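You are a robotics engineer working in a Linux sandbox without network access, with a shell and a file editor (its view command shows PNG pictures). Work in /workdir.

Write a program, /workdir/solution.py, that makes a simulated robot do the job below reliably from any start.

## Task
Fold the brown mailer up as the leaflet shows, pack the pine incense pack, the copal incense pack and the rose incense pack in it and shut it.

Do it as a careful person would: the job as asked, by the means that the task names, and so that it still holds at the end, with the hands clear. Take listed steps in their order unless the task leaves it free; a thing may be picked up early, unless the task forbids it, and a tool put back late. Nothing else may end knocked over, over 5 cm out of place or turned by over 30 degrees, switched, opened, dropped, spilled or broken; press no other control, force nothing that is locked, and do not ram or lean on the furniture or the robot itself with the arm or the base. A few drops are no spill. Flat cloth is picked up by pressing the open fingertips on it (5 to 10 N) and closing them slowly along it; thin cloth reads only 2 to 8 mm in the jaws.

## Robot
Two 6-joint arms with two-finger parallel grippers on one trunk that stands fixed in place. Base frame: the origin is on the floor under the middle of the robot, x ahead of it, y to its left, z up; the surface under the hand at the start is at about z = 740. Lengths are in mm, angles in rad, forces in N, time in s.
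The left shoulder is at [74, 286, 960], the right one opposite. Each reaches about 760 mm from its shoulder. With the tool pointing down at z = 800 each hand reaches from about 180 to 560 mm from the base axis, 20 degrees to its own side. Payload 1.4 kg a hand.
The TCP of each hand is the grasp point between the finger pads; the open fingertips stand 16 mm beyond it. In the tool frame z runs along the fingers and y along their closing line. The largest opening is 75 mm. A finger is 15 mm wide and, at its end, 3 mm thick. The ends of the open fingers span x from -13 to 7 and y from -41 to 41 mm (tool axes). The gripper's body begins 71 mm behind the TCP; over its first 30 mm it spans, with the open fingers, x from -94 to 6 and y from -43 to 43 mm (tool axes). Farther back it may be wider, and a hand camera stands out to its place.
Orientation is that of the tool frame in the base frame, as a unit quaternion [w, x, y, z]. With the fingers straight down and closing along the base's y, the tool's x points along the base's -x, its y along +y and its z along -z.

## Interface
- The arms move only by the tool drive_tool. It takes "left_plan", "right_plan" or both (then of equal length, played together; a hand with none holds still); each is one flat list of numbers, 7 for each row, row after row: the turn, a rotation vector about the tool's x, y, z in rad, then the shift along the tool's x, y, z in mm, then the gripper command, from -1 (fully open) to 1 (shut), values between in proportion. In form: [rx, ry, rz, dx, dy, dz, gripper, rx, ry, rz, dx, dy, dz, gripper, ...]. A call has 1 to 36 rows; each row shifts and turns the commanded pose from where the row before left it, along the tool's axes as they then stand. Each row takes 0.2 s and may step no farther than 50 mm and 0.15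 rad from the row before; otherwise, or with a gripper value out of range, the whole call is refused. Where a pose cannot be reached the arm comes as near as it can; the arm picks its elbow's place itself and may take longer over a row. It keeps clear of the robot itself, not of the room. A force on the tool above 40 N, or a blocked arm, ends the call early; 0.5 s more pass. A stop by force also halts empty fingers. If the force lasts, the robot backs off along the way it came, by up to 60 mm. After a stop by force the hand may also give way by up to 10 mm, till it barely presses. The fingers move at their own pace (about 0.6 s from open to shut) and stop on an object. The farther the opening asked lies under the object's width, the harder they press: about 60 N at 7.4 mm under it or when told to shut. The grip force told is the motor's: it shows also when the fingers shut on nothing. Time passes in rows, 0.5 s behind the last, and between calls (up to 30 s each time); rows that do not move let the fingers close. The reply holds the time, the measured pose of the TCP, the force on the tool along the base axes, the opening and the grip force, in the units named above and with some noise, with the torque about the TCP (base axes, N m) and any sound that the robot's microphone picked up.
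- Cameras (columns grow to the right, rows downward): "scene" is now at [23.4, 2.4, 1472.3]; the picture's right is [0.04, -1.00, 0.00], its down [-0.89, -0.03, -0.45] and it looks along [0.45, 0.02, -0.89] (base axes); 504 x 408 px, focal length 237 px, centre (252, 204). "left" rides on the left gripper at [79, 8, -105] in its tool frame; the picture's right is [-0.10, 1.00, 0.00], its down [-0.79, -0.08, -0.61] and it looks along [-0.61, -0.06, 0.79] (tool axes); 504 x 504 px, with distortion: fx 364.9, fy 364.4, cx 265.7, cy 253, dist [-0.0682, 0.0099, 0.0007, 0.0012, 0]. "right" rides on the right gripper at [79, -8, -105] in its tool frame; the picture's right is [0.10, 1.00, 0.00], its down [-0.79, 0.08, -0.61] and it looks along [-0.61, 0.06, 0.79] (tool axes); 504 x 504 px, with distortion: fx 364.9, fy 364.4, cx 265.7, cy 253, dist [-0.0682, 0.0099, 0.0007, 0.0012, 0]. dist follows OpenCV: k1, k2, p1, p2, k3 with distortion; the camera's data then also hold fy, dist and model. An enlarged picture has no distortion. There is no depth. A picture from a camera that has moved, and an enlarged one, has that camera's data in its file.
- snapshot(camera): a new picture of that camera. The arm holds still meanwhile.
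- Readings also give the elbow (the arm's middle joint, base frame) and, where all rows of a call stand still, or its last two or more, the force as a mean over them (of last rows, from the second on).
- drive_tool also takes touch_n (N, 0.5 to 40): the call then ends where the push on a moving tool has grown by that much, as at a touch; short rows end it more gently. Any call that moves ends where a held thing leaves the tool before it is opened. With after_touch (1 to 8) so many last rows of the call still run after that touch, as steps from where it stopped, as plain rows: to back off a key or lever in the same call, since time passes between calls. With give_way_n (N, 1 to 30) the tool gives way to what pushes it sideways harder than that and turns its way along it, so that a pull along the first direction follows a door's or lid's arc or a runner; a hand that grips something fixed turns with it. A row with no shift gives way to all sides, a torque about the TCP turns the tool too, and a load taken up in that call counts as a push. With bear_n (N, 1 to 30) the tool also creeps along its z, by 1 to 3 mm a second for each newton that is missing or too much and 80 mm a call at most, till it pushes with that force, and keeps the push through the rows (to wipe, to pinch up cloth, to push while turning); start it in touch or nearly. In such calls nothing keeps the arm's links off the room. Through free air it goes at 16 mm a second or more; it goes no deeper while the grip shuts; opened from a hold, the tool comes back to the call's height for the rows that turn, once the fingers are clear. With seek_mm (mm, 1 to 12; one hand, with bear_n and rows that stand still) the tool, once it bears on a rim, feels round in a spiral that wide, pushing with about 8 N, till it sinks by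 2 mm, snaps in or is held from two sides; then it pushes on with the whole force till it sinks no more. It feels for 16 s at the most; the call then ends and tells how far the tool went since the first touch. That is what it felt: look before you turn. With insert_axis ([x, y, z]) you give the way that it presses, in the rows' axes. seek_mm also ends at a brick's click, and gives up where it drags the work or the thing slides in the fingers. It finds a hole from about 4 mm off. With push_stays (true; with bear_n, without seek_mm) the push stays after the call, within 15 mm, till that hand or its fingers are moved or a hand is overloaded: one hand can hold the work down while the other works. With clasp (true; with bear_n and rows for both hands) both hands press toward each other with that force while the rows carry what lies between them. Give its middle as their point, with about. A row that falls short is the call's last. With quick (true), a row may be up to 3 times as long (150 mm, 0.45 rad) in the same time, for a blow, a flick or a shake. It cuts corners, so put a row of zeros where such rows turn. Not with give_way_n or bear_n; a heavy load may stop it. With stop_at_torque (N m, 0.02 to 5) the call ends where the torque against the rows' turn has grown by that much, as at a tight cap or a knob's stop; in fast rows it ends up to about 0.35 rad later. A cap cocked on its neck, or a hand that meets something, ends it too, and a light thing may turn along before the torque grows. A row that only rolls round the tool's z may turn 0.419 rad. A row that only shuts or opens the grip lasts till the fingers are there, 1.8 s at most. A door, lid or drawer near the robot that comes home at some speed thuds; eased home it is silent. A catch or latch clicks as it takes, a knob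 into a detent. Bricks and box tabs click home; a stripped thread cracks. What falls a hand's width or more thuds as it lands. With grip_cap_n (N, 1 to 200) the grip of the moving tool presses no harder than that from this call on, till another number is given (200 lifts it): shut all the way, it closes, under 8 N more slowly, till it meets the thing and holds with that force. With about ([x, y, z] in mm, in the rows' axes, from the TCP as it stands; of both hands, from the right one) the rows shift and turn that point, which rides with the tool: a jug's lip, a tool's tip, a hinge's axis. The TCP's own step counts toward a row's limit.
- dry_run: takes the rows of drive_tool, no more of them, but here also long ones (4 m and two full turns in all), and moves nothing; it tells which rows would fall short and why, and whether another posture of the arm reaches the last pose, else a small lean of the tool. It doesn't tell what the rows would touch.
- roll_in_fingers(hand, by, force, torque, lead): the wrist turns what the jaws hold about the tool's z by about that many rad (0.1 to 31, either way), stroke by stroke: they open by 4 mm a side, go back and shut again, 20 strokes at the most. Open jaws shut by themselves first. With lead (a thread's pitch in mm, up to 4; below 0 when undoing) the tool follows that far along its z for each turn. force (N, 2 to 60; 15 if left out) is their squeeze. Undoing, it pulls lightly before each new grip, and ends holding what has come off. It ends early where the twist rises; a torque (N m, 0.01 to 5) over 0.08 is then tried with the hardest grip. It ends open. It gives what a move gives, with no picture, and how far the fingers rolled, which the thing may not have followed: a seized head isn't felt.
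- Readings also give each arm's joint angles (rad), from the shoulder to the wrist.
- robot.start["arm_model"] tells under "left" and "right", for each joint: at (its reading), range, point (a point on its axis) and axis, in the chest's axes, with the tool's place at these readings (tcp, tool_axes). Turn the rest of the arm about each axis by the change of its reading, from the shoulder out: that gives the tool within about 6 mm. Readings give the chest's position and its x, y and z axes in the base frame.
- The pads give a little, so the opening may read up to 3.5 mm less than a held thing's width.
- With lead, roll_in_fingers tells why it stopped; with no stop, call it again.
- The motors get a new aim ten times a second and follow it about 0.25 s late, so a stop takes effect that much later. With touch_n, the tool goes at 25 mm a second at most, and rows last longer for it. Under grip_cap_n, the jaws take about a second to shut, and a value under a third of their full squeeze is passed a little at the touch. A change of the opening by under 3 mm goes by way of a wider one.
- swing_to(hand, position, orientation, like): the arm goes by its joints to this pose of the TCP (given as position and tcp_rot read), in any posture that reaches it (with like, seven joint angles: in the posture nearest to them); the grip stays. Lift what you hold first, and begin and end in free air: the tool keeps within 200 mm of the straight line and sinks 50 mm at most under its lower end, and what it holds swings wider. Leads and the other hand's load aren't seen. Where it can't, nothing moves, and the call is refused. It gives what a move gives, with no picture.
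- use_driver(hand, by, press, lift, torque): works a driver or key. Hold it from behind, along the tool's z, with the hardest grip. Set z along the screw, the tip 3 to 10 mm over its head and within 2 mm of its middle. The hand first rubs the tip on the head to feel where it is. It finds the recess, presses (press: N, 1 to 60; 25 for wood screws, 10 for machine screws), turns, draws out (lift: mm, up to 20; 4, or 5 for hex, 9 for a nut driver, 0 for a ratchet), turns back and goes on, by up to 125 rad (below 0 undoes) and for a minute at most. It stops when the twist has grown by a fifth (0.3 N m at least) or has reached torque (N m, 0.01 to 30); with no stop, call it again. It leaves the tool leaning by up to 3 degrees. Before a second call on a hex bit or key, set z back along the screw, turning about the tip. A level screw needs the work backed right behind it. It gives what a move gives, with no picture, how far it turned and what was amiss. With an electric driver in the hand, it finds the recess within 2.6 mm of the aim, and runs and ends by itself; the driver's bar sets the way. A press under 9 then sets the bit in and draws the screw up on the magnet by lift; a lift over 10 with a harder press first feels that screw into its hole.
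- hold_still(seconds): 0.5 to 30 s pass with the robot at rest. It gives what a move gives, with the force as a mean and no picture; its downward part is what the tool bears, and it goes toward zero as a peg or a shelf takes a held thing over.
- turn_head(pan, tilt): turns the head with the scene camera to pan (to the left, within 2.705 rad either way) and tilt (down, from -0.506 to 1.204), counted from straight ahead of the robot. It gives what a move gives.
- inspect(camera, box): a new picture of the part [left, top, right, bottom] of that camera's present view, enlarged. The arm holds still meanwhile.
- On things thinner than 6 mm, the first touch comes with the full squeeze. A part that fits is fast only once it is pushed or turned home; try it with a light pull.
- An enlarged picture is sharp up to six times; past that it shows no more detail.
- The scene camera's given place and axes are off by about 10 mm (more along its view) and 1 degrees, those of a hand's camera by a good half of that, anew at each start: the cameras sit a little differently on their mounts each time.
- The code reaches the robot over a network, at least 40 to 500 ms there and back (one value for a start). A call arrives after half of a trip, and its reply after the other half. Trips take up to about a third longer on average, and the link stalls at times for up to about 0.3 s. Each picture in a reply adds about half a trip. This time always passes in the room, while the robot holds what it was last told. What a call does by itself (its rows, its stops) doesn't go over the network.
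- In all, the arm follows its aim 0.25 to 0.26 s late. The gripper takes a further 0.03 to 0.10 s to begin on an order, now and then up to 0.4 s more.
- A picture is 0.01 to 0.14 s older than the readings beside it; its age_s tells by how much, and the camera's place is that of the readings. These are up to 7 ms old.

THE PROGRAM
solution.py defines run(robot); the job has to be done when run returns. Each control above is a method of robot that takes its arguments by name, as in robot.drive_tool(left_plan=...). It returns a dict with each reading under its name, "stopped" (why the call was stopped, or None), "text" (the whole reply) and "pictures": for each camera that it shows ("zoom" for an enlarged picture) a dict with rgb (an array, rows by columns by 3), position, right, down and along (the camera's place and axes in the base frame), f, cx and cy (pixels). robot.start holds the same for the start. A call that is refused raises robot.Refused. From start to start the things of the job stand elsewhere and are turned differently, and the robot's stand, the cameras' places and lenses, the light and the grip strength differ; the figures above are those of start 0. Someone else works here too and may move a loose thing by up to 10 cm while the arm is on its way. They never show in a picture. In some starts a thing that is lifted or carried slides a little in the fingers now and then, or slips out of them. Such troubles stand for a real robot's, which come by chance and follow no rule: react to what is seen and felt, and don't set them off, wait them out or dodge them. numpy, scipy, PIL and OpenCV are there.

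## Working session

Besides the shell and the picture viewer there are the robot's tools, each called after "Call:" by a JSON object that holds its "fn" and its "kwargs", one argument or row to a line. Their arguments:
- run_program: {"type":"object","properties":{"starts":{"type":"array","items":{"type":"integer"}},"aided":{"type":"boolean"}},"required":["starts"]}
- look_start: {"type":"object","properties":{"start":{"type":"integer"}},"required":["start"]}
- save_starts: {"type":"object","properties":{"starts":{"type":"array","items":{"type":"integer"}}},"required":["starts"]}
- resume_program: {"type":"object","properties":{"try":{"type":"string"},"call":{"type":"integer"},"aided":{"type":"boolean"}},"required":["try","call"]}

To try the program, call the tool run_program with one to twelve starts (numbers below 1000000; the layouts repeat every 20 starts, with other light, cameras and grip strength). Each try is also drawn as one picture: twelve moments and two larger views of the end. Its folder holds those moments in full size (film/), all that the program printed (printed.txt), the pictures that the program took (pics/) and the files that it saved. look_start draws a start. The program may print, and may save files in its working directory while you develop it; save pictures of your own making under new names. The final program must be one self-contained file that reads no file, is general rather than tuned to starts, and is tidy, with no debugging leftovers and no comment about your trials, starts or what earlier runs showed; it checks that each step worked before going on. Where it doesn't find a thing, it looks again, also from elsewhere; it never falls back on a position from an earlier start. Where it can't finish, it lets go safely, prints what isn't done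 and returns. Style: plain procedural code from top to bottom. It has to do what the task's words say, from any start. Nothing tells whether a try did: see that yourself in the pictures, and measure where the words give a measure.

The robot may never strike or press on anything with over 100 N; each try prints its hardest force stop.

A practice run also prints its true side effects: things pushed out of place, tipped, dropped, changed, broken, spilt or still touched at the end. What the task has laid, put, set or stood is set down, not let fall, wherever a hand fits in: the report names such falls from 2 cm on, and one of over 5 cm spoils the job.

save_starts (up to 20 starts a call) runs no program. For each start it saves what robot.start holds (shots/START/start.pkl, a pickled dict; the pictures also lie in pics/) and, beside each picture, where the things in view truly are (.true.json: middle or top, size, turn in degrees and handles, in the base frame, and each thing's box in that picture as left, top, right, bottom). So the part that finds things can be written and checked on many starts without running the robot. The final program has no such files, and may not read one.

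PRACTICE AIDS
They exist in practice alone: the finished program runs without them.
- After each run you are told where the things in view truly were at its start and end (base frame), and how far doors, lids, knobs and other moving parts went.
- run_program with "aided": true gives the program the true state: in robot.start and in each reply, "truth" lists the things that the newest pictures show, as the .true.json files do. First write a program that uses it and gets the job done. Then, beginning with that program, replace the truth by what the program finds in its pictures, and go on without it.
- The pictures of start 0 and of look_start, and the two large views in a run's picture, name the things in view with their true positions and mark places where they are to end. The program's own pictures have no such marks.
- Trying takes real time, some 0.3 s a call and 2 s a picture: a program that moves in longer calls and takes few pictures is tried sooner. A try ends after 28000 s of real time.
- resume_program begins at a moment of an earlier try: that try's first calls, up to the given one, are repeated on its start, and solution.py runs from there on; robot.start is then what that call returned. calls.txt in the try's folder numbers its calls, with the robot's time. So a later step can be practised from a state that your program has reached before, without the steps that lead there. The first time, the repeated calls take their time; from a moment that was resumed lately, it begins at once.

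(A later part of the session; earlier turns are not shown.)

```bash
cd /workdir && cat src/a_math.py | sed -n 1,140p; cat fk2.py; cat ps.py | head -80
```

```text
"""Fold a roll-end mailer with two arms, pack three incense packs in it and shut it."""
import re

import cv2
import numpy as np
from scipy.ndimage import map_coordinates
from scipy.optimize import least_squares
from scipy.spatial.transform import Rotation

# ---------------------------------------------------------------- geometry (mm, degrees)

TABLE = 740.0
SIDE = {"left": 1, "right": -1}
OTHER = {"left": "right", "right": "left"}
DOWN = np.diag([-1.0, 1.0, -1.0])
TIP = np.array([0.0, 0.0, 16.0])


def vec(*x):
    return np.array(x, float)


def unit(v):
    v = np.asarray(v, float)
    return v / np.linalg.norm(v, axis=-1, keepdims=True)


def rot(w):
    return cv2.Rodrigues(np.asarray(w, float))[0]


def rotvec(R):
    return Rotation.from_matrix(R).as_rotvec()


def turn(axis, degrees):
    return rot(unit(axis) * np.radians(degrees))


def rx(degrees):
    return turn((1, 0, 0), degrees)


def ry(degrees):
    return turn((0, 1, 0), degrees)


def rz(degrees):
    return turn((0, 0, 1), degrees)


def cos(degrees):
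    return np.cos(np.radians(degrees))


def sin(degrees):
    return np.sin(np.radians(degrees))


def frame(z, x):
    """Tool axes with the fingers along z and the camera side towards x."""
    z = unit(z)
    x = unit(np.asarray(x, float) - z * (z @ x))
    return np.c_[x, np.cross(z, x), z]


# ---------------------------------------------------------------- arm kinematics

JOINT_POINT = np.array([[0, 0, 0], [20, 0, 0], [20, 0, 264], [-40, 0, 509], [-79.5, 0, 583], [-40, 0, 583]])
JOINT_AXIS = np.array([[0, 0, 1], [0, 1, 0], [0, 1, 0], [0, 1, 0], [1, 0, 0], [0, 0, 1]], float)
JOINT_LOW = vec(-2.58, -1.535, 0.035, -1.535, -1.535, -2.059)
JOINT_HIGH = vec(2.58, 2.059, 3.054, 1.535, 1.535, 2.059)
LINK_MASS = ((1, (20, 0, 132), 1.5), (2, (-35, 0, 385), 1.0), (3, (-60, 0, 560), 0.5),
             (4, (-45, 0, 590), 0.4), (5, (-40, 0, 660), 0.7))
WRIST_TO_TCP = vec(44, 0, 166.25)


def shoulder(hand):
    return vec(60, 300 * SIDE[hand], 960)


def joints_for(hand, p, R):
    """Joint angles (zero: arm straight up) for a TCP pose; beyond reach, the stretched arm."""
    w = p - R @ WRIST_TO_TCP - shoulder(hand)
    swing = np.arctan2(w[1], w[0])
    local = rot((0, 0, -swing)) @ R
    yaw = -np.arcsin(np.clip(local[1, 2], -1, 1))
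    pitch = (np.arctan2(local[0, 2], local[2, 2]) + 0.5) % (2 * np.pi) - 0.5
    rest = (rot((0, pitch, 0)) @ rot((yaw, 0, 0))).T @ local
    x = np.hypot(w[0], w[1]) - 20 - 74 * np.sin(pitch)
    z = w[2] - 74 * np.cos(pitch)
    upper, fore = 264, np.hypot(60, 245)
    bend = np.arccos(np.clip((x * x + z * z - upper ** 2 - fore ** 2) / (2 * upper * fore), -1, 1))
    lift = np.arctan2(x, z) - np.arctan2(fore * np.sin(bend), upper + fore * np.cos(bend))
    elbow = bend + np.arctan2(60, 245)
    return vec(swing, lift, elbow, pitch - lift - elbow, yaw, np.arctan2(rest[1, 0], rest[0, 0]))


def reach_margin(hand, p, R):
    """How far (rad) the nearest joint is from its end; the stretched elbow counts as an end."""
    q = joints_for(hand, p, R)
    return min((q - JOINT_LOW).min(), (JOINT_HIGH - q).min(), q[2] - 0.45)


# Balls (centre in tool axes from the fingertips, radius) that stand for the hand behind its fingers.
HAND_BALLS = np.array([(x, y, -102, 17) for x in (-8, -80) for y in (-30, 30)]
                      + [(85, 0, -129, 22), (-44, 0, -150, 32), (-44, 0, -185, 45)], float)


def room_margin(tip, R):
    """How far the hand is from the table and from the robot's own plate, which overhangs the table."""
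    x, _, z = (tip + HAND_BALLS[:, :3] @ R.T).T
    return (np.minimum(np.maximum(x - 162, z - 852), z - TABLE) - HAND_BALLS[:, 3]).min()


def links_at(hand, q):
    R, t, links = np.eye(3), shoulder(hand), []
    for point, axis, angle in zip(JOINT_POINT, JOINT_AXIS, q):
        step = rot(axis * angle)
        t = t + R @ (point - step @ point)
        R = R @ step
        links.append((R, t))
    return links


def tool_at(hand, q):
    R, t = links_at(hand, q)[-1]
    return t + R @ (JOINT_POINT[5] + WRIST_TO_TCP), R


def weight_torques(hand, q):
    links = links_at(hand, q)
    points = np.array([t + R @ p for (R, t), p in zip(links, JOINT_POINT)])
    axes = np.array([R @ a for (R, _), a in zip(links, JOINT_AXIS)])
    torque = np.zeros(6)
    for k, centre, mass in LINK_MASS:
        arm = links[k][1] + links[k][0] @ centre - points[:k + 1]
        torque[:k + 1] += 9.81e-3 * mass * (arm[:, 0] * axes[:k + 1, 1] - arm[:, 1] * axes[:k + 1, 0])
    return torque

"""margins of commanded poses (with force lead) per step: plate, joints"""
import sys, numpy as np, runpy
G=runpy.run_path('solution.py'); g=G['run'].__globals__; globals().update({k:v for k,v in g.items() if k[:2]!='__'})
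none=lambda *a,**k: None
M={}
def plate(tip,R):
    x,_,z=(tip+HAND_BALLS[:,:3]@R.T).T
    return (np.maximum(x-162,z-852)-HAND_BALLS[:,3]-(8,8,8,8,0,0,0)).min()
def fdrive(rig,speed=120,pause=0,cap=None,**paths):
    f=sys._getframe(1)
    while f.f_code.co_name in ('settle','drive_held','travel','grip','push_fold','keep_front'): f=f.f_back
    name=f.f_code.co_name+('<'+f.f_back.f_code.co_name+str(f.f_back.f_lineno%100) if f.f_code.co_name in('hold_down','pinch_up') else '')
    for h,path in paths.items():
        for goal in path:
            p,R=command_for(rig,h,goal); m=M.setdefault(name+':'+h[0],[999,999])
            m[0]=min(m[0],plate(p+R@TIP,R)); m[1]=min(m[1],np.degrees(reach_margin(h,p,R)))
        rig['goal'][h]=path[-1]; rig['read'][h+'_opening']=path[-1][2] or (66. if 'pinch' in name else 3.)
g.update(drive=fdrive,tip_pose=lambda rig,h: rig['goal'][h][:2],DEBUG=none,PEEK=none,live=none,CHECK=none,STAGE=none,locate=none,look=none)
def rig_at(box,**folds):
    return {'box':np.array(box,float),'cal':{h:np.zeros(22) for h in SIDE},'folds':dict(FLAT,**{k.replace('_',' '):v for k,v in folds.items()}),'clicks':0,
            'goal':{h:park_pose(h) for h in SIDE},'trim':{h:np.zeros(3) for h in SIDE},'read':{h+'_force':0 for h in SIDE}}
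def show(tag,lim=(24,9)):
    print(tag,'  '.join('%s %.0f/%.0f'%(k,*v) for k,v in M.items() if v[0]<lim[0] or v[1]<lim[1])); M.clear()
if __name__=='__main__':
    for turn_ in (40,48,56,64):
        O=np.r_[HALF_OUTLINE,HALF_OUTLINE*(1,-1)]; ext=(O[:,0]*cos(turn_)-O[:,1]*sin(turn_)).max(); x=578-ext
        for y in (-90,-40,-10,30,70):
            rig=rig_at((x-6,y,turn_)); raise_back(rig); rig['folds'].update(back=52.,front=13.); raise_front(rig)
            move_mailer(rig,rig['box']*(1,1,0),vec(376,y,0)); show('turn %d x %.0f y %d'%(turn_,x,y))
"""random search for a pusher's attitude: goals(x) -> [(goal, folds)]"""
import numpy as np, fake, sys
from fake import g, check, cloud, panel_dist
globals().update({k:v for k,v in g.items() if not k.startswith('__') and k not in ('check',)})
def rig_at(box, **folds):
    return {'box':np.array(box,float),'cal':{h:np.zeros(22) for h in SIDE},'folds':dict(FLAT,**{k.replace('_',' '):v for k,v in folds.items()})}
def rate(rig, hand, items, avoid, other=None, low=0):
    o={'plate':99,'reach':99,'table':99,'avoid':99,'arms':99,'pack':99}; h=hand[0]
    for goal,folds in items:
        pose=(goal[0]-goal[1]@TIP,goal[1]); P={hand:pose}; gp={hand:goal[2]}
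        if other: P[OTHER[hand]]=(other[0]-other[1]@TIP,other[1]); gp[OTHER[hand]]=other[2]
        c=check(P,gp); c2=check({hand:command_for(rig,hand,goal)},gp) if goal[3].any() else c
        o['plate']=min(o['plate'],c[h+'plate'][0]-8,c2[h+'plate'][0]-8); o['reach']=min(o['reach'],2*c[h+'reach'][0],2*c2[h+'reach'][0])
        if other: o['arms']=min(o['arms'],c['arms'][0]-4)
        X,r,N=cloud(hand,*pose,goal[2]); Xb=in_box(rig['box'],X); far=np.array([n[:6]!='finger' or int(n[6:])>30 for n in N])
        o['table']=min(o['table'],(Xb[:,2]-r)[far].min()-4)
        o['pack']=min(o['pack'],np.maximum(Xb[:,2]-r-18,172-abs(Xb[:,1])-r).min())
        for name in avoid: o['avoid']=min(o['avoid'],(panel_dist(Xb,folds,name)-r).min())
    return o
def search(f, lo, hi, n=150, top=3, steps=70):
    rng=np.random.default_rng(0)
    def ev(x):
        o=f(x); return min(o.values()),x,o
    for b in sorted([ev(rng.uniform(lo,hi)) for _ in range(n)],key=lambda t:-t[0])[:top]:
        for i in range(steps):
            c=ev(np.clip(b[1]+rng.normal(0,1,len(lo))*(np.array(hi)-lo)*0.08*(1-i/(steps+10)),lo,hi))
            if c[0]>b[0]: b=c
        print('%.0f'%b[0],np.round(b[1]),{k:round(v) for k,v in b[2].items()})
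```

```bash
cd /workdir && grep -A1 "push front" runs/06[5-9]*/debug.txt runs/07*/debug.txt | grep -v "^--" | cut -c1-170 | sed 's/runs.//; s/.debug.txt//' | head -70; grep -h -B1 -A3 "STOPPED" runs/071_start17/debug.txt runs/071_start2/debug.txt | cut -c1-200
```

```text
068_start7:   push front short -13.3 miss [-12.7   2.8  -7.3] [-7.8, -5.3, 0.0] [5. 5. 0.]
068_start7-      live B=45.6 F=98.5 LID=0.9 | 336 16 741 yaw -44 tilt 0
068_start7:   push front short -22.5 miss [-25.6   5.3  -8.9] [-8.3, -5.6, 1.6] [ 6.7  6.7 -3.5]
068_start7-      live B=45.2 F=125.9 LID=0.8 | 336 16 741 yaw -44 tilt 0
069_start3:   push front short 34.9 miss [34.3 -2.3  8.3] [-11.6, -11.7, 1.6] [5.6 5.8 0. ]
069_start3-   !! 186s left hand out of reach, approached as far as the arm can: row 1 (row 1: the arm would meet the robot's body; short by 4.0 mm and 0.01
071_start12:   push front short -6.6 miss [-6.5 -1.1 -2.5] [-8.4, -5.1, -0.1] [5.6 5.7 0. ]
071_start12-      live B=50.7 F=93.8 | 331 -61 741 yaw -45 tilt 0
071_start17:   push front short -13.1 miss [-12.8   0.9  -4.7] [-6.3, -3.5, -1.2] [5.5 5.8 0. ]
071_start17-      live B=51.7 F=99.2 | 350 -64 741 yaw -43 tilt 0
071_start2:   push front short -10.4 miss [-10.3  -0.1  -2.3] [-4.7, -3.7, -0.8] [5.5 5.5 0. ]
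071_start2-      live B=50.8 F=97.0 | 344 -4 741 yaw -44 tilt 0
071_start7:   push front short -12.9 miss [-12.5   0.4  -5.4] [-4.3, -4.9, -0.9] [5.3 5.8 0. ]
071_start7-      live B=51.3 F=98.1 | 317 0 741 yaw -42 tilt 0
   !! 239s right hand out of reach, approached as far as the arm can: row 9 (row 9: the arm would meet the other arm; short by 11.0 mm and 0.017 rad)
STOPPED raise_front out of reach, approached as far as the arm can: row 9 (row 9: the arm would meet the other arm; short by 4.0 mm and 0.017 rad)out of reach, approached as far as the arm can: row 9 
 left aim [4. 6. 6.] at [0.2 9.9 0.2] F [3.8, 2.0, 21.0] gap 0.0  
 right aim [-44.1 -74.   49.5] at [-24.6 -81.7  63.7] F [-0.7, -1.4, -0.8] gap 0.0  
   locate [13.8 51.4 14.2] {'front': 82, 'back': 55, 'lid': -9} missed 0.118
--
   !! 178s right hand out of reach, approached as far as the arm can: row 10 (row 10: the arm would meet the other arm; short by 4.0 mm and 0.0 rad)
STOPPED raise_front out of reach, approached as far as the arm can: row 10 (row 10: the arm would meet the other arm; short by 4.0 mm and 0.0 rad)
 left aim [4. 6. 6.] at [4.9 6.  1.5] F [4.7, 5.0, 23.2] gap 0.0  
 right aim [-34.6 -74.   47.9] at [ 13.9 -83.3  70.1] F [-2.0, -2.2, -0.5] gap 0.0  
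   locate [-1.1 -0.2 -0. ] {'front': 59, 'back': 51, 'lid': -1} missed 0.001
```

```bash
cd /workdir && cat src/h_pack.py src/i_shut.py; sed -n 1,200p fake.py
```

```text
# ---------------------------------------------------------------- moving packs

PACK_GRIP = 14.0
PACK_OFFSET = 10.0
PACK_GAP = 56.0


def pack_goal(hand, place, lean, height, gap, back=0.0):
    """Jaws across a pack, the camera on the robot's side, the hand leaning back along the pack."""
    heading = (place[2] + 20 * SIDE[hand] + 90) % 180 - 90 - 20 * SIDE[hand]
    return in_room((*place[:2], heading), (PACK_OFFSET - back, 0, height)), rz(heading) @ ry(-lean) @ DOWN, gap, NO_FORCE


def lean_for(hand, *places):
    """The least lean with which a hand reaches packs at all these places; None if there is none."""
    for lean in sorted(range(-24, 52, 4), key=abs):
        if all(reachable(hand, pack_goal(hand, place, lean, height, 0.0)) for place in places for height in (4, 95)):
            return lean


def holds_pack(rig, hand):
    return abs(rig["read"][hand + "_opening"] - PACK[1]) < 6


def pick_pack(rig, hand, place, lean):
    """Pick a pack up if the hand's camera finds it where it was seen."""
    travel(rig, pause=1, **{hand: pack_goal(hand, place, lean, 90, PACK_GAP, 40)})
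    view = look(rig, hand)
    seen, match = fit_pack(view, pack_map(view), place)
    DEBUG("   pack", place, lean, seen - place, "%.2f" % match)
    if match < 0.4:
        return False
    drive(rig, 160, **{hand: [pack_goal(hand, seen, lean, 30, PACK_GAP)]})
    settle(rig, hand)
    drive(rig, 100, **{hand: [pack_goal(hand, seen, lean, 4, PACK_GAP)]})
    grip(rig, hand, 0.0, PACK_GRIP)
    gap = 0.0 if holds_pack(rig, hand) else PACK_GAP
    grip(rig, hand, gap) if gap else None
    drive(rig, 140, pause=1, **{hand: [pack_goal(hand, seen, lean, 70, gap)]})
    return holds_pack(rig, hand)


def move_pack(rig, hand, place, target):
    lean = lean_for(hand, place, target)
    if lean is not None and pick_pack(rig, hand, place, lean):
        drive(rig, 180, **{hand: [pack_goal(hand, target, lean, 60, 0.0), pack_goal(hand, target, lean, 26, 0.0)]})
        settle(rig, hand)
        drive(rig, 80, **{hand: [pack_goal(hand, target, lean, 4, 0.0)]})
        grip(rig, hand, 50.0)
        drive(rig, 180, **{hand: [pack_goal(hand, target, lean, 90, 50.0)]})
        return True


def patch(place, *outline):
    """The cells of the table's plan inside an outline that is given in a place's axes."""
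    corners = (in_room(place, np.c_[np.array(outline), np.zeros(len(outline))]) - PLAN[0, 0])[:, :2] / PLAN_STEP
    return cv2.fillPoly(np.zeros(PLAN.shape[:2], np.uint8), [np.round(corners).astype(np.int32)], 1) > 0


def oblong(place, length, width):
    return patch(place, *[(x * length / 2, y * width / 2) for x, y in ((1, 1), (1, -1), (-1, -1), (-1, 1))])


def grown(cells, by):
    return cv2.distanceTransform((~cells).astype(np.uint8), cv2.DIST_L2, 3) * PLAN_STEP <= by


def blank_patch(box, up_to=300):
    half = HALF_OUTLINE[HALF_OUTLINE[:, 0] < up_to]
    return patch(box, *half, *half[::-1] * (1, -1))


def strange_things(rig, view, packs):
    """Where something else than bare table, the mailer or a pack is seen."""
    r, g, b = off_green(view)
    bare = plan_of(view, ((abs(r - g) < 0.11) & (abs(r - b) < 0.16) & (g < 0.55)) | (shadow_of(view, rig["box"], rig["folds"]) > 0), 0, 0) > 0.5
    for place in packs:
        bare |= oblong(place, PACK[0] + 16, PACK[1] + 16)
    strange = grown(~grown(bare, 9), 9)
    hidden = PLAN[0, :, 0] < 216
    strange[:, hidden] = strange[:, [hidden.sum()]]
    return strange


def working_room(start, y):
    """The part of the table that the blank and the low hands sweep if it is folded at this y."""
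    aslant, straight = vec(ASLANT[0], y, ASLANT[1]), vec(STRAIGHT, y, 0)
    legs = ((start, aslant, 300), (aslant, aslant * (1, 1, 0), 120), (aslant * (1, 1, 0), straight, 120))
    swept = np.any([blank_patch(a + (b - a) * share, up_to) for a, b, up_to in legs for share in np.linspace(0, 1, 9)], 0)
    hands = oblong(straight - (20, 0, 0), 70, 580) | oblong((415, y + 270, 0), 120, 150) | grown(oblong(TURNED, 8, 8), 140)
    return swept, swept | hands


def free_spot(hand, place, taken, room):
    """Where to lay a pack: far from the working room, clear of what is taken, within the hand's easy reach."""
    clear = cv2.distanceTransform((~room).astype(np.uint8), cv2.DIST_L2, 3) * PLAN_STEP
    away = np.linalg.norm((PLAN - shoulder(hand))[..., :2], axis=-1)
    far = np.linalg.norm(PLAN[..., :2] - place[:2], axis=-1)
    middle, spots = PLAN[30, 30], []
    for heading in (0, -15, 15, -30, 30):
        body = oblong((*middle[:2], heading), PACK[0] + 4, PACK[1] + 4)[:61, :61].astype(np.uint8)
        jaws = body | oblong((*middle[:2], heading), 60, PACK_GAP + 14)[:61, :61]
        margin = cv2.erode(clear, body)
        cost = 0.8 * np.maximum(away - 495, 0) + 0.5 * np.maximum(290 - PLAN[..., 0], 0) + 0.03 * far + 0.2 * abs(heading) - np.minimum(margin, 70)
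        cost[(margin < 8) | (cv2.dilate(taken.astype(np.uint8), jaws) > 0) | (PLAN[..., 0] < 230) | (away > 600)] = np.inf
        spots += [(cost.flat[k], (*PLAN.reshape(-1, 3)[k, :2], heading)) for k in np.argsort(cost, None)[:12] if cost.flat[k] < np.inf]
    return next((vec(*spot) for _, spot in sorted(spots) if lean_for(hand, place, vec(*spot)) is not None), None)


def hand_for(rig, place):
    return "left" if place[1] > rig["box"][1] else "right"


def pack_moves(rig, packs, strange, room, thrifty):
    """The moves that take the packs out of the working room, the outer ones first; None if they find no place."""
    places, moves = sorted(packs, key=lambda place: -abs(place[1] - rig["box"][1])), []
    for k, place in enumerate(places):
        if thrifty and not (oblong(place, PACK[0] + 6, PACK[1] + 6) & room).any():
            continue
        others = [oblong(other, *PACK[:2] + 8) for other in places[:k] + places[k + 1:]]
        places[k] = free_spot(hand_for(rig, place), place, np.any(others + [strange], 0), room)
        if places[k] is None:
            return None
        moves.append((hand_for(rig, place), place, places[k]))
    return moves


def plan_room(rig, view, packs):
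    """The handiest y at which the blank can be folded, and the moves of packs that this takes."""
    strange, plans = strange_things(rig, view, packs), []
    for y in np.arange(-80, 71, 10.0):
        swept, room = working_room(rig["box"], y)
        trouble = 0.25 * abs(y - np.clip(rig["box"][1] + 20, -40, 20)) + (swept & strange & ~grown(blank_patch(rig["box"]), 12)).sum()
        for thrifty in (True, False):
            moves = pack_moves(rig, packs, strange, room, thrifty)
            if moves is not None:
                plans.append((trouble + sum(8 + 3 * max(abs(lean_for(hand, spot)) - 12, 0) for hand, _, spot in moves), y, moves))
    if not plans:
        raise Failed("there is no room to fold the mailer")
    return min(plans, key=lambda plan: plan[0])[1:]


def find_packs(rig, count):
    """The head's view of the table and the packs that lie on it; a second look is made with the arms elsewhere."""
    for wider in (0, 60):
        travel(rig, pause=1, **{hand: park_pose(hand, wider) for hand in SIDE})
        view = look_down(rig, vec(400, rig["box"][1], TABLE), 600)
        packs = packs_in(view)[:count]
        if len(packs) == count:
            break
    return view, packs


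def put_pack(rig, hand, layer, lean):
    """The hand leans towards the front wall, so that its wrist keeps clear of the upright lid."""
    R = ry(-9 if hand == "right" else -19) @ rz(-90) @ ry(-lean) @ DOWN

    def inside(height, gap):
        return above(box_goal(rig, (5, -PACK_OFFSET, low), R, gap), height)

    low = CARD + 4 + PACK[2] * layer + (11, 7, 7)[layer]
    drive(rig, 180, **{hand: [lifted(rig["goal"][hand], 100)]})
    if hand == "left":
        u, v, _ = in_box(rig["box"], rig["goal"][hand][0])
        drive(rig, 180, left=[moved(rig, hand, rig["goal"][hand], (0, max(290 - v, 0) * (u > -70), 0))])
    travel(rig, 180, **{hand: moved(rig, "left", inside(100, 0.0), (-70, 0, 0) if hand == "right" else (-40, 280, 0))})
    look(rig, hand)
    drive(rig, 160, **{hand: [moved(rig, "left", inside(100, 0.0), (-25, 0, 0)), inside(100, 0.0)]})
    settle(rig, hand)
    drive(rig, 90, **{hand: [inside(low, 0.0)]})
    DEBUG("   put", tip_in_box(rig, hand), rig["read"][hand + "_opening"], live(rig))
    held = holds_pack(rig, hand)
    grip(rig, hand, 43.0)
    drive(rig, 120, **{hand: [inside(100, 43.0), moved(rig, "left", inside(100, 43.0), (-50, 0, 0))]})
    return held


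# ---------------------------------------------------------------- shutting the lid

def press_side(rig, side):
    """Shut fingertips press a side wall's top home again after the ears have lifted it."""
    def goal_at(press):
        return box_goal(rig, mirrored(side, (-8, 108.5, 74)), ry(-14) @ leaning(side, 3, 90, 90), 0.0, vec(0, 0, -press))

    travel(rig, **{side: lifted(goal_at(0), 90)})
    settle(rig, side)
    drive(rig, 70, pause=1, **{side: [goal_at(0), goal_at(26)]})
    DEBUG("   top", tip_in_box(rig, side), live(rig))
    drive(rig, 200, **{side: [goal_at(0), moved(rig, side, goal_at(0), (-10, 10, 30)), moved(rig, side, goal_at(0), (-30, 120, 40))]})


def hold_front(rig, hand):
    """Hold the tray by its front wall with a hand that leans to its own side."""
    def goal_at(inner, gap):
        return box_goal(rig, mirrored(hand, (inner - gap / 2, 40, CARD + 4)), ry(-2) @ leaning(hand, 22, 90, 90), gap)

    travel(rig, **{hand: lifted(goal_at(-36, 26.0), 100)})
    settle(rig, hand)
    drive(rig, 130, **{hand: [lifted(goal_at(-36, 26.0), 14)]})
    grip(rig, hand, 0.0)
    rig["hold"] = hand, goal_at(-47.5, 0.0), 14
    drive(rig, 100, **{hand: [holding(rig, NO_FORCE)]})


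def pushed_forward(rig, angle):
    """The folds as a push on a flap that has turned by this angle takes the play out of the back wall."""
    share = np.clip(angle / 60, 0, 1)
    return dict(rig["folds"], back=rig["folds"]["back"] + share * (88 - rig["folds"]["back"]), lid=rig["folds"]["lid"] + 3 * share)


def fold_wing(rig, side):
    """One fingertip sweeps the wing round; then the jaws pinch it towards the lid, so far that it stays square."""
    rest = rig["folds"][side + " wing"]

    def goal_at(angle, gap=75.0, clear=0.0):
        out = 2.5 + clear + 1.5 * (cos(angle) > 0)
        spot = 172, 102 + 47 * cos(angle) + out * sin(angle), CARD / 2 + 47 * sin(angle) - out * cos(angle) - gap / 2
        tip = on_panel(pushed_forward(rig, angle - rest), "lid", mirrored(side, spot))
        return box_goal(rig, tip, leaning(side, 72, 90, 90), gap)

    start = moved(rig, side, goal_at(min(rest, 80)), (20, 0, 0))
    travel(rig, **{side: moved(rig, side, start, (0, 50, 0))})
    settle(rig, side)
    drive(rig, 110, **{side: [start]})
    drive(rig, 90, **{side: [goal_at(angle, 75.0, -3) for angle in np.arange(rest, 121, 20)] + [goal_at(135, 52.0)]}); PEEK(rig, 0)
    drive(rig, 50, **{side: [goal_at(148, 34.0), goal_at(165, 16.0)]})
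    grip(rig, side, 0.0, 25)
    DEBUG("   wing", in_box(rig["box"], rig["goal"][side][0]) - tip_in_box(rig, side), rig["read"][side + "_opening"], live(rig))
    drive(rig, 140, cap=200, **{side: [goal_at(140, 50.0), goal_at(115), goal_at(90), moved(rig, side, goal_at(90), (0, 90, 0))]})
    rig["folds"][side + " wing"] = 88.0


def fold_tuck(rig, target=104):
    """Take the tuck flap by its side edge and turn it forwards."""
    rest = rig["folds"]["tuck"]

    def goal_at(angle, gap=0.0, out=0):
        R, t = placing(dict(pushed_forward(rig, angle - rest), tuck=angle), "tuck")
        axes = R @ rx(-7 * angle / target) @ rz(63 + 9 * angle / target) @ frame((-1, 0, 0), (0, -1, 0))
        return box_goal(rig, R @ (250, 66, CARD / 2) + t - out * axes[:, 2], axes, gap)

    travel(rig, left=goal_at(rest, 56.0, 110))
    drive(rig, 160, left=[goal_at(rest, 56.0, 55)])
    settle(rig, "left")
    drive(rig, 110, left=[goal_at(rest, 56.0)])
    DEBUG("   tuck", grip(rig, "left", 0.0), live(rig))
    for angles in np.array_split(np.linspace(rest, target, 9), 3):
        drive(rig, 80, pause=1, left=[goal_at(angle) for angle in angles])
        DEBUG("   tuck", in_box(rig["box"], rig["goal"]["left"][0]) - tip_in_box(rig, "left"), rig["read"]["left_opening"], live(rig))
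    after = max(rest, set_after(target - 5))
    drive(rig, 120, left=[goal_at(90), goal_at(70), goal_at(after)])
    grip(rig, "left", 36.0)
    drive(rig, 160, left=[goal_at(after, 36.0, 70)])
    rig["folds"]["tuck"] = after


def cradle_goal(rig, hand, lid, tuck, on_tuck, pitch, press, gap=None):
    """Jaws astride the ridge between lid and tuck flap, one fingertip on each."""
    folds, across = dict(rig["folds"], back=90.0, lid=lid, tuck=tuck), ry(-pitch)[:, 0]
    front = on_panel(folds, "tuck", (210.6 + on_tuck, 0, 0))
    face = panel_directions(folds, "lid")[1]
    gap = gap or (on_panel(folds, "lid", (160, 0, 0)) - front) @ face / (across @ face)
    return box_goal(rig, front + across * gap / 2, ry(-pitch) @ leaning(hand, 0, 90, 90), gap, vec(-0.1, 0, -1) * press)


def lid_goal(rig, hand, lid, pitch, press, gap):
    """Open jaws whose far fingertip bears on the middle of the lid."""
    touch = on_panel(dict(rig["folds"], back=90.0, lid=lid), "lid", (169, 0, 0))
    return box_goal(rig, touch - ry(-pitch)[:, 0] * gap / 2, ry(-pitch) @ leaning(hand, 0, 90, 90), gap,
                    vec(-0.7 * cos(lid), 0, -1) * press)


# The way down: the folds of lid and tuck flap, the near fingertip's distance from their crease, the hand's lean,
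# its push and its opening (0: both fingertips touch).
CRADLE = ((8, 66, 52, 18, 0, 66.0), (14, 82, 53, 12, 1, 66.0), (17, 98, 52, 8, 2, 66.0), (20, 116, 50, 8, 4, 0),
          (27, 119, 50, 13, 6, 0), (36, 120, 50, 17, 6, 0), (45, 120, 49, 21, 6, 0), (53, 119, 46, 24, 7, 0),
          (60, 116, 39, 25, 7, 0))


def lower_lid(rig):
    """One hand's jaws bend the tuck flap in and bring the lid down, so that the flap goes in behind the front wall.

    The other hand guides the wing that stands farther out past its side wall."""
    guide = min(SIDE, key=lambda side: rig["folds"][side + " wing"])
    hand = OTHER[guide]

    def beside(out):
        return box_goal(rig, mirrored(guide, (14, out, 93)), leaning(guide, 68, 100, 90), 0.0)

    start = cradle_goal(rig, hand, 0, 34, 50, 22, 0, 66.0)
    travel(rig, **{hand: lifted(start, 240), guide: beside(150)})
    drive(rig, 120, **{hand: [start], guide: [beside(125)]})
    settle(rig, hand, guide)
    for step, out in zip(CRADLE, (116, 104, 97, 97, 99, 125, 150, 170, 190)):
        drive(rig, 60, **{hand: [cradle_goal(rig, hand, *step)], guide: [beside(out)]})
        DEBUG("   cradle", step[:2], tip_in_box(rig, hand) - in_box(rig["box"], rig["goal"][hand][0]), rig["read"][hand + "_opening"], live(rig))
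    for step in ((63, 6, 6, 46.0), (70, -4, 6, 75.0), (84, -6, 9, 75.0), (90, -6, 16, 75.0)):
        drive(rig, 60, **{hand: [lid_goal(rig, hand, *step)]})
        DEBUG("   lid", step[0], tip_in_box(rig, hand) - in_box(rig["box"], rig["goal"][hand][0]), live(rig))
    drive(rig, 100, **{hand: [lifted(rig["goal"][hand], 130)]}); PEEK(rig, 0)
    rig["folds"].update(lid=88.0, tuck=90.0)
"""Offline run of solution.py against a perfect robot: reports reach, arm-arm, room and panel clearance."""
import sys, numpy as np, runpy, clr, cv2
from scipy.spatial.transform import Rotation
G = runpy.run_path('solution.py'); g = G['run'].__globals__
def capsules(hand, gap):
    s = clr.SIDE[hand]; h = gap / 2; L = []
    for k in (-1, 1):
        L += [('fs', 6, (2, k*(h+2), 14), (-2, k*(h+10), -55), 4), ('fb', 6, (-3, k*(h+2), 14), (-70, k*(h+10), -62), 4), ('rail', 6, (-44+k*34, -28, -86), (-44+k*34, 28, -86), 12)]
    L += [('motor', 6, (-44, 0, -105), (-44, 0, -150), 28), ('stalk', 6, (-10, 0, -135), (80, 8*s, -115), 5), ('cam', 6, (80, 8*s, -115), (80, 8*s, -115), 20),
          ('j5', 3, (-40, 0, 583), (-110, 0, 583), 41), ('l4', 3, (-80, 0, 583), (-40, 0, 509), 30), ('j4', 2, (-40, -12, 509), (-40, 12, 509), 42), ('fore', 2, (-40, 0, 509), (-40, 0, 310), 35),
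          ('upper', 1, (20, 0, 0), (20, 0, 264), 35)]
    return L
def cloud(hand, p, R, gap):
    P, r, N = [], [], []
    for d in np.arange(10, 88, 7.):
        th = np.interp(d, [0, 30, 65, 87], [2.5, 6.5, 25, 29])
        for x in np.linspace(6, -(6 + .84 * d), int(3 + d / 8)):
            for y in (gap / 2, gap / 2 + th):
                for k in (-1, 1): P.append((x, k * y, 16 - d)); r.append(0); N.append('finger%d' % d)
    for x in np.linspace(-90, 2, 9):
        for y in np.linspace(-39, 39, 8):
            for z in (-75, -97): P.append((x, y, z)); r.append(4); N.append('rail')
    P = list(np.array(P) @ R.T + p); C = [c for c in capsules(hand, gap) if c[0] not in ('fs', 'fb', 'rail', 'upper')]
    A, B, rr = clr.world(hand, p, R, C)
    for a, b, q, c in zip(A, B, rr, C):
        for t in np.linspace(0, 1, 6): P.append(a + (b - a) * t); r.append(q); N.append(c[0])
    return np.array(P), np.array(r), N
SIGNED = []
def panel_dist(P, folds, name):
    R, t = g['placing'](folds, name); L = (P - t) @ R; O = np.array(g['PANELS'][name][3], float); a = O; b = np.roll(O, -1, 0); d = b - a
    rel = L[:, None, :2] - a; s = np.clip((rel * d).sum(-1) / (d * d).sum(-1), 0, 1); e = np.linalg.norm(rel - s[..., None] * d, axis=-1).min(1)
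    cross = ((a[:, 1] > L[:, None, 1]) != (b[:, 1] > L[:, None, 1])) & (L[:, None, 0] < a[:, 0] + (L[:, None, 1] - a[:, 1]) * d[:, 0] / (d[:, 1] + 1e-12))
    e[cross.sum(1) % 2 == 1] = 0
    d = np.hypot(e, L[:, 2] - 1.5) - 1.5
    return np.where((e == 0) & (L[:, 2] < 1.5), L[:, 2] - 3, d) if name in SIGNED else d
def check(pose, gap, box=None, folds=None):
    W = {h: clr.world(h, *pose[h], capsules(h, gap[h])) for h in pose}; o = {}
    if len(W) == 2:
        a, b = W['left'], W['right']; d = clr.segdist(a[0], a[1], b[0], b[1]) - a[2][:, None] - b[2][None]
        i, j = np.unravel_index(d.argmin(), d.shape); N = [c[0] for c in capsules('left', 0)]
        o['arms'] = (d.min(), N[i] + '-' + N[j])
    for h in pose:
        q = clr.joints_for(h, *pose[h]); m = np.minimum(q - clr.JOINT_LOW, clr.JOINT_HIGH - q); m[2] = min(m[2], q[2] - 0.3)
        o[h[0] + 'reach'] = (np.degrees(m.min()), 'J%d' % (m.argmin() + 1))
        P, r, N = cloud(h, *pose[h], gap[h])
        d = np.maximum(P[:, 0] - 160, P[:, 2] - 850) - r; o[h[0] + 'plate'] = (d.min(), N[d.argmin()])
        d = np.maximum(P[:, 1] + 400, P[:, 2] - 782) - r; o[h[0] + 'rack'] = (d.min(), N[d.argmin()])
        body = np.array([n[:6] != 'finger' or int(n[6:]) > 40 for n in N])
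        d = np.where(body, P[:, 2] - 740 - r, 99); o[h[0] + 'table'] = (d.min(), N[d.argmin()])
        if folds is not None:
            Pb = g['in_box'](box, P); best = (99, '')
            for name in g['PANELS']:
                if name == 'floor': continue
                d = np.where(body, panel_dist(Pb, folds, name) - r, 99)
                if d.min() < best[0]: best = (d.min(), N[d.argmin()] + '/' + name)
            o[h[0] + 'panel'] = best
    return o
LIM = dict(rrack=12, arms=8, lreach=6, rreach=6, lplate=10, rplate=10, ltable=18, rtable=18, lpanel=4, rpanel=4)
class Fake:
    class Refused(Exception): pass
    def __init__(s):
        s.pose = {h: (g['park_pose'](h)[0] + (0, 0, 16), g['park_pose'](h)[1]) for h in clr.SIDE}; s.gap = {h: 75. for h in clr.SIDE}; s.t = 0; s.n = 0; s.rig = None; s.pinch = None
        s.start = s.reply(); s.known = []
    def reply(s):
        r = {'stopped': None, 'text': 'time', 'time': s.t}
        for h, (p, R) in s.pose.items():
            x, y, z, w = Rotation.from_matrix(R).as_quat()
            r.update({h + '_position': p, h + '_tcp_rot': [w, x, y, z], h + '_force': [0, 0, 0], h + '_ft_torque': [0, 0, 0], h + '_opening': s.gap[h], h + '_grasp_force': 0})
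        return r
    def report(s, checks):
        s.n += 1; bad = []
        for k, lim in LIM.items():
            v = min([(*c[k], i) for i, c in enumerate(checks) if k in c], default=(99,))
            if v[0] < lim and not (v[1].startswith('finger') and v[1].endswith('/front') and v[0] > -2): bad.append('%s %.0f %s @%d/%d' % (k, *v, len(checks)))
        if bad:
            f = sys._getframe(); L = []
            while f:
                if f.f_code.co_filename == 'solution.py' and f.f_code.co_name not in ('drive', 'settle', 'drive_held'): L.append('%s:%d' % (f.f_code.co_name, f.f_lineno))
                f = f.f_back
            key = (L[0].split(':')[0], [b.split()[0] for b in bad]); val = min(float(b.split()[1]) for b in bad)
            if key != getattr(s, 'last', (0, 0))[0] or val < s.last[1] - 3: print('  ??', ' '.join(L[:2]), '|', '; '.join(bad)); s.last = key, val
    def folds_at(s, plans):
        best = (6, s.rig['folds'])
        for h in plans:
            tip = s.pose[h][0] + s.pose[h][1] @ (0, 0, 16)
            for p, f in s.known:
                if np.linalg.norm(p - tip) < best[0]: best = (np.linalg.norm(p - tip), f)
        return best[1] if best[0] < 6 or not s.known else None
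    def drive_tool(s, left_plan=None, right_plan=None, **k):
        plans = {h: np.reshape(p, (-1, 7)) for h, p in (('left', left_plan), ('right', right_plan)) if p is not None}; C = []
        if 'grip_cap_n' in k: s.pinch = next(iter(plans)) if k['grip_cap_n'] < 19 else None
        for i in range(len(next(iter(plans.values())))):
            for h, rows in plans.items():
                p, R = s.pose[h]; r = rows[i]; s.pose[h] = (p + R @ r[3:6], R @ clr.rot(r[:3])); s.gap[h] = (1 - r[6]) * 37.5
                if s.pinch and s.gap[h] < 1 and h == s.pinch: s.gap[h] = 66.
                if np.linalg.norm(r[:3]) > .15 or np.linalg.norm(r[3:6]) > 50: print('  ?? row too long', r)
            C.append(check(s.pose, s.gap, s.rig['box'], None if 66. in s.gap.values() else s.folds_at(plans))); s.t += .2
        for h in plans:
            goal = s.rig['goal'][h]
            if goal[3].any():
                o = check({h: s.command(dict(s.rig, cal={h: np.zeros(22)}), h, goal)}, s.gap)
                C[-1].update({k: (v[0], v[1] + '*') for k, v in o.items() if k[1:] in ('plate', 'reach') and v[0] < C[-1][k][0]})
        s.report(C); s.t += .7; return s.reply()
    def snapshot(s, camera): return {}
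    def hold_still(s, seconds): s.t += seconds; return s.reply()
def setup(box):
    R = Fake()
    def cached(robot):
        rig = {"robot": R, "read": R.start, "cal": {h: np.zeros(22) for h in clr.SIDE}, "goal": {}, "aim": {}, "trim": {}, "folds": dict(g['FLAT']), "clicks": 0, "box": np.array(box, float)}
        for h in clr.SIDE: g['restart_from_here'](rig, h, 75.)
        R.rig = rig; return rig
    def loaded(robot, path):
        import pickle; rig = cached(robot); old = pickle.load(open('/workdir/runs/' + path + '.pkl', 'rb'))[0]
        for k in ('folds', 'box', 'hold', 'goal'):
            if k in old: rig[k] = old[k]
        for h in clr.SIDE:
            t, Rr = rig['goal'][h][:2]; R.pose[h] = rig['aim'][h] = (t - Rr @ (0, 0, 16), Rr); R.gap[h] = rig['goal'][h][2]
        rig['read'] = R.reply(); return rig
    def resumed(robot, start, box, **folds):
        rig = cached(robot); rig['box'] = np.array(box, float); rig['folds'].update({k.replace('_', ' '): v for k, v in folds.items()}); return rig
    g.update(resumed=resumed)
    none = lambda *a, **k: None; g.update(look_down=none, look=none, pack_map=none, fit_pack=lambda v, l, p, *a: (p, 1.0))
    g.update(cached=cached, truth=lambda *a, **k: {}, state=none, save=none, sync=none, locate=none, PEEK=none, focus=none, live=none, learn=none, load=lambda r, p: (loaded(r, p), {}), DEBUG=none, CHECK=none, ALARM=none, STAGE=lambda rig,w: print('==',w,round(R.t)))
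    g.update(make_room=lambda rig: float(sys.argv[4]), holds_pack=lambda *a: True)
    left=[np.array(p,float) for p in ((556,float(sys.argv[4])-280,15),(544,float(sys.argv[4])-216,30),(270,float(sys.argv[4])+350,15))] if len(sys.argv)>4 else []
    def find_packs(rig,n):
        g['travel'](rig,**{h:g['park_pose'](h) for h in clr.SIDE}); return None,left[3-n:]
    _grip=g['grip']; g['grip']=lambda rig,h,gap,cap=200: max(_grip(rig,h,gap,cap),3.)
    _roll=g['roll_side']; g['roll_side']=lambda *a: _roll(*a) or True
    g['find_packs']=find_packs
    g['within_reach'] = lambda hand, p, R: (p, R)
    _sf=g['square_front']
    def square_front(rig): rig['folds'].update(back=76., front=76.); _sf(rig)
    g['square_front']=square_front
    R.command = g['command_for']; g['command_for'] = lambda rig, hand, goal: (goal[0] - goal[1] @ (0, 0, 16), goal[1])
    return R
def watch(R):
    pg, rg, dh, dr = g['push_goal'], g['roll_goal'], g['drive_held'], g['drive']; seen = []
    def push_goal(rig, folds, *a, **k):
        r = pg(rig, folds, *a, **k); seen.append((r[0], {n: max(v, rig['folds'][n]) for n, v in folds.items()})); return r
    def roll_goal(*a, **k):
        r = rg(*a, **k); seen.append((r[0][0], r[1])); return r
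    def drive_held(rig, speed, hand, path, **k):
        R.known = [x for x in seen if any(x[0] is p[0] for p in path)]; r = dh(rig, speed, hand, path, **k); R.known = []; return r
    g.update(push_goal=push_goal, roll_goal=roll_goal, drive_held=drive_held)
if __name__ == '__main__':
    R = setup([float(a) for a in sys.argv[1:4]] or (365, 0, 0)); watch(R)
    G['main'](R); print('fake ok, %.0f s, %d calls' % (R.t, R.n))
```

```bash
cd /workdir && cat src/e_track.py && sed -n 1,110p src/b_see.py
```

```text
# ---------------------------------------------------------------- following the mailer as it is folded

def rim_points(step=6.0):
    """For each panel, flat points along its outline (which runs clockwise) and their outward directions."""
    rims = {}
    for name, (_, _, _, outline) in PANELS.items():
        corners, points, outward = np.array(outline, float), [], []
        for a, b in zip(corners, np.roll(corners, -1, 0)):
            length = np.linalg.norm(b - a)
            tx, ty = (b - a) / length
            for s in np.arange(4, length - 3.9, step):
                points.append((*(a + vec(tx, ty) * s), CARD / 2))
                outward.append((-ty, tx, 0))
        rims[name] = np.array(points), np.array(outward)
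    return rims


RIMS = rim_points()


def shadow_of(view, box, folds):
    """The pixels that the mailer covers."""
    mask = np.zeros(view["light"].shape, np.uint8)
    for name, (R, t) in placings(folds).items():
        outline = np.array(PANELS[name][3])
        for z in (0, CARD):
            corners = project(view, in_room(box, np.c_[outline, np.full(len(outline), z)] @ R.T + t))
            cv2.fillPoly(mask, [np.round(16 * corners).astype(np.int32)], 1, shift=4)
    return mask


def skyline_edges(view, box, folds, reach):
    """Where the mailer's outline meets the table in a picture: for each panel its flat points, their pixels and normals."""
    mask, kinds, edges = (shadow_of(view, box, folds) | view["hidden"]).astype(np.float32), card_map(view), {}
    steps = np.arange(-reach - 5, reach + 5.1, 0.5)
    for name, (R, t) in placings(folds).items():
        flat, outward = RIMS[name]

        def pixels(points):
            return project(view, in_room(box, points @ R.T + t))

        at = pixels(flat)
        along = unit(pixels(flat + np.cross((0, 0, 1), outward)) - at + 1e-9)
        across = pixels(flat + outward) - at
        across = unit(across - along * (across * along).sum(1, keepdims=True) + 1e-9)
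        flat = flat + np.sign(((pixels(flat + (0, 0, 1)) - at) * across).sum(1))[:, None] * (0, 0, CARD / 2)
        at = pixels(flat)
        line = at[:, None] + across[:, None] * steps[None, :, None]
        red, kind = sample(view["red"], line), sample(kinds, line, 0)
        fits = np.where((kind[:, 3:-17] > 0.5) & (kind[:, 20:] < -0.5), np.nan_to_num(red[:, 8:-12] - red[:, 12:-8]), 0)
        found = (fits.max(1) > 0.08) & (sum(sample(mask, at + k * across, 1) for k in (3, 6, 9)) < 0.3)
        edges[name] = flat[found], (at + across * steps[10:-10][fits.argmax(1), None])[found], across[found]
    return edges


def skyline_misses(view, box, folds, edges):
    return np.concatenate([edge_misses(view, box, (edges[name][0] @ R.T + t, *edges[name][1:]))
                           for name, (R, t) in placings(folds).items()])


def arms_in(rig, view):
    """The pixels that the arms and their plate cover."""
    plate = project(view, np.array([(x, y, 852) for x, y in ((172, -450), (172, 450), (40, 450), (40, -450))], float))
    mask = cv2.fillPoly(np.zeros(view["light"].shape, np.uint8), [plate.astype(np.int32)], 1)
    for hand in SIDE:
        tip, R = tip_pose(rig, hand)
        links = links_at(hand, joints_for(hand, tip - R @ TIP, R))
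        joints = [t + L @ point for (L, t), point in zip(links, JOINT_POINT)][1:]
        parts = [(a, b, 52) for a, b in zip(joints, joints[1:] + [tip + R @ (-44, 0, -110)])]
        parts += [(tip + R @ (0, y, -8), tip + R @ (x, y, -90), 16) for x in (0, -40, -80) for y in np.linspace(-0.5, 0.5, 3) * rig["goal"][hand][2]]
        for a, b, radius in parts + [(tip + R @ (0, 0, -140), tip + R @ (85, 0, -129), 26)]:
            for point in np.linspace(a, b, 9):
                size = radius * view["f"][0] / max((point - view["p"]) @ view["R"][:, 2], 100)
                cv2.circle(mask, tuple(int(x) for x in project(view, point)), int(size), 1, -1)
    return mask > 0


def card_or_not(view):
    """+1 where a pixel is card, -1 where it is surely something else, 0 where it is too dark to tell or hidden."""
    return np.where(card_map(view) > 0, 1, np.where(view["light"] > 4.2, -1, card_map(view))) * ~view["hidden"]


def search_mailer(view, box, folds):
    """Rough place of the partly folded mailer when it isn't where it was thought to be."""
    kinds, tries = cv2.resize(card_or_not(view).astype(np.float32), None, fx=0.25, fy=0.25, interpolation=cv2.INTER_AREA), []
    for spin in range(-48, 49, 6):
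        shape = cv2.resize(shadow_of(view, box + (0, 0, spin), folds).astype(np.float32), kinds.shape[::-1], interpolation=cv2.INTER_AREA)
        _, best, _, corner = cv2.minMaxLoc(cv2.matchTemplate(np.pad(kinds, 32), shape, cv2.TM_CCORR))
        middle = project(view, in_room(box, (0, 0, 30))) + 4 * (np.array(corner) - 32)
        tries.append((best, (*on_plane(view, middle, TABLE + 30)[0, :2], box[2] + spin)))
    return vec(*max(tries)[1])


def fit_mailer(view, box, folds, unsure):
    """The mailer's place and the folds that best explain a picture, and the share of their outline that isn't card."""
    kinds = card_or_not(view)
    hollow = project(view, in_room(box, [(u, v, z) for u in (-40, 44) for v in (-104, 104) for z in (0, 56)]))
    hollow = cv2.fillConvexPoly(np.zeros(kinds.shape, np.uint8), cv2.convexHull(hollow.astype(np.int32)), 1) > 0
    kinds[hollow & (view["red"] > -0.29)] = 1
    names = list(unsure) + [name for name in folds if name not in unsure and name != "floor"]
    start = np.r_[box, [folds[name] for name in names]]
    spread = np.r_[100, 100, 100, [15] * len(unsure), [2] * (len(names) - len(unsure))]

    def state(x):
        return x[:3], dict(folds, **dict(zip(names, x[3:])))

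    def overlap(x):
        return kinds[shadow_of(view, *state(x)) > 0].sum() - 1.5 * abs(x - start).sum() - 3 * (((x - start) / spread) ** 2).sum()

    def search(x, order):
        for scale in (1, 0.5, 0.25):
            for k in order:
                tries = np.arange(-3, 4) * (8, 8, 3)[k] if k < 3 else np.arange(-3, 4) * 12 if scale < 1 else np.r_[0, np.arange(-6, 115, 12) - x[k]]
                x = max((x + np.eye(len(x))[k] * scale * move for move in tries), key=overlap)
        return x

    def refine(x):
        for reach in (16, 8, 3):
            edges, before = skyline_edges(view, *state(x), reach), np.where(spread > 2, x, start)
            x = least_squares(lambda x: np.r_[skyline_misses(view, *state(x[1:]), edges) + x[0], (x[1:] - before) / spread, 3 * x[0]],
                              np.r_[0, x], loss="soft_l1", f_scale=reach / 6, max_nfev=6).x[1:]
        return x

    hinges = list(range(3, 3 + len(unsure)))
    x = max(refine(search(start, hinges)), refine(search(start, [0, 1, 2] + hinges)), key=overlap)
    x = max(x, refine(search(x, hinges + [0, 1, 2])), key=overlap)
    inside = cv2.erode(shadow_of(view, *state(x)), np.ones((5, 5), np.uint8)) > 0
    return *state(x), (kinds[inside] < 0).mean()


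def locate(rig, *unsure):
    """Measure the place of the partly folded mailer anew, and the folds named."""
    for half_width in (310, 420):
        view = look_down(rig, in_room(rig["box"], (30, 0, 40)), half_width)
        view["hidden"] = arms_in(rig, view)
        start = rig["box"] if half_width == 310 else search_mailer(view, rig["box"], rig["folds"])
        box, folds, missed = fit_mailer(view, start, rig["folds"], unsure)
        DEBUG("   locate", box - rig["box"], {name: round(folds[name]) for name in (*unsure, "back", "lid")}, "missed %.3f" % missed); KEEP(rig, view, unsure)
        if missed < 0.025:
            break
    if missed > 0.045:
        raise Failed("the mailer isn't seen in the shape that it should have")
    rig["box"] = box
    rig["folds"].update({name: folds[name] for name in (*unsure, "back", "lid")})

# ---------------------------------------------------------------- pictures

def view_of(picture):
    """A picture as a camera (place p, axes R, lens) with its brightness and colour maps."""
    rgb = picture["rgb"].astype(np.float32)
    soft = np.log(cv2.GaussianBlur(rgb, (0, 0), 1.2) + 4)
    red, warm = soft[..., 0] - soft[..., 1], soft[..., 0] - soft[..., 2]
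    brown = (warm > np.percentile(warm, 88)) & (soft[..., 0] > 3.5)
    return {"p": np.array(picture["position"], float),
            "R": np.c_[picture["right"], picture["down"], picture["along"]],
            "f": vec(picture["f"], picture.get("fy", picture["f"])),
            "c": vec(picture["cx"], picture["cy"]) - 0.5,
            "dist": picture.get("dist", np.zeros(5)),
            "rgb": picture["rgb"],
            "light": np.log(cv2.GaussianBlur(rgb[..., 0], (0, 0), 0.6) + 25),
            "red": red - np.median(red[brown]),
            "warm": warm - np.median(warm[brown])}


def project(view, points):
    d = (points - view["p"]) @ view["R"]
    depth = np.maximum(d[..., 2], 1.0)
    x, y = np.clip(d[..., 0] / depth, -1.5, 1.5), np.clip(d[..., 1] / depth, -1.5, 1.5)
    k1, k2, p1, p2 = view["dist"][:4]
    r = x * x + y * y
    k = 1 + k1 * r + k2 * r * r
    bent = np.stack([x * k + 2 * p1 * x * y + p2 * (r + 2 * x * x),
                     y * k + p1 * (r + 2 * y * y) + 2 * p2 * x * y], -1)
    return bent * view["f"] + view["c"]


def rays(view, pixels):
    lens = np.array([[view["f"][0], 0, view["c"][0]], [0, view["f"][1], view["c"][1]], [0, 0, 1]])
    flat = cv2.undistortPoints(np.asarray(pixels, float).reshape(-1, 1, 2), lens, np.asarray(view["dist"], float))[:, 0]
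    return np.c_[flat, np.ones(len(flat))] @ view["R"].T


def on_plane(view, pixels, z):
    d = rays(view, pixels)
    return view["p"] + d * ((z - view["p"][2]) / d[:, 2:])


def sample(image, pixels, outside=np.nan):
    return map_coordinates(image, [pixels[..., 1], pixels[..., 0]], order=1, cval=outside)


def shifted(view, x):
    """The view with its camera turned by x[:3] and moved by x[3:]."""
    return dict(view, R=rot(x[:3]) @ view["R"], p=view["p"] + x[3:6])


def card_map(view):
    """+1 where a pixel is card brown, -1 where it is table green, 0 elsewhere."""
    card = (view["red"] > -0.12) & (view["warm"] > -0.2)
    return card.astype(np.float32) - (view["red"] < -0.29)


# ---------------------------------------------------------------- the mailer
# Box axes: x from the front wall to the lid, y to the left, z up, origin under the floor's middle.
# A panel is (parent, a point of its crease, its direction away from the crease, its outline), all as laid flat.

CARD = 3.0


def mailer_panels():
    def whole(half):
        return half + [(x, -y) for x, y in half[::-1]]

    panels = {
        "floor": (None, (0, 0), (1, 0), whole([(-47.5, 113.3), (47.5, 113.3)])),
        "front": ("floor", (-47.5, 0), (-1, 0), whole([(-107.5, 2), (-118.5, 11), (-118.5, 110), (-47.5, 110)])),
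        "back": ("floor", (47.5, 0), (1, 0), whole([(47.5, 110), (118.7, 110)])),
        "lid": ("back", (118.7, 0), (1, 0), whole([(118.7, 102), (210.6, 102)])),
        "tuck": ("lid", (210.6, 0), (1, 0), whole([(210.6, 97.5), (255, 97), (265, 94.3), (272.5, 87), (275.5, 77)]))}
    ear = [(51.5, 110), (51.5, 149.5), (55, 153), (101.5, 153), (116, 128), (116.5, 110)]
    wing = [(121.5, 102), (121.5, 110), (124.5, 117), (132.5, 133.5), (144.5, 149.5), (160, 164), (182, 164), (203.5, 102)]
    for side, s in SIDE.items():
        for name, parent, crease, outline in (
                ("front ear", "front", 110, [(-x, y) for x, y in ear[::-1]]),
                ("back ear", "back", 110, ear),
                ("wing", "lid", 102, wing),
                ("outer", "floor", 113.3, [(-49, 113.3), (-49, 184.4), (49, 184.4), (49, 113.3)]),
                ("top", side + " outer", 184.4, [(-49, 184.4), (-49, 191.1), (49, 191.1), (49, 184.4)]),
                ("inner", side + " top", 191.1, [(-44.8, 191.1), (-42, 260), (42, 260), (44.8, 191.1)])):
            panels[side + " " + name] = (parent, (0, s * crease), (0, s), [(x, s * y) for x, y in outline[::s]])
    return panels


PANELS = mailer_panels()
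FLAT = dict.fromkeys(PANELS, 0.0)


def placings(folds):
    """For each panel, the turn and shift that take it from its flat place to where the folds (degrees) put it."""
    placed = {"floor": (np.eye(3), np.zeros(3))}
    for name, (parent, crease, outward, _) in PANELS.items():
        if parent:
            R, t = placed[parent]
            step, crease = rot(np.radians(folds[name]) * vec(outward[1], -outward[0], 0)), vec(*crease, CARD / 2)
            placed[name] = R @ step, t + R @ (crease - step @ crease)
    return placed


def placing(folds, name):
    return placings(folds)[name]


def on_panel(folds, name, flat_points):
    R, t = placing(folds, name)
```

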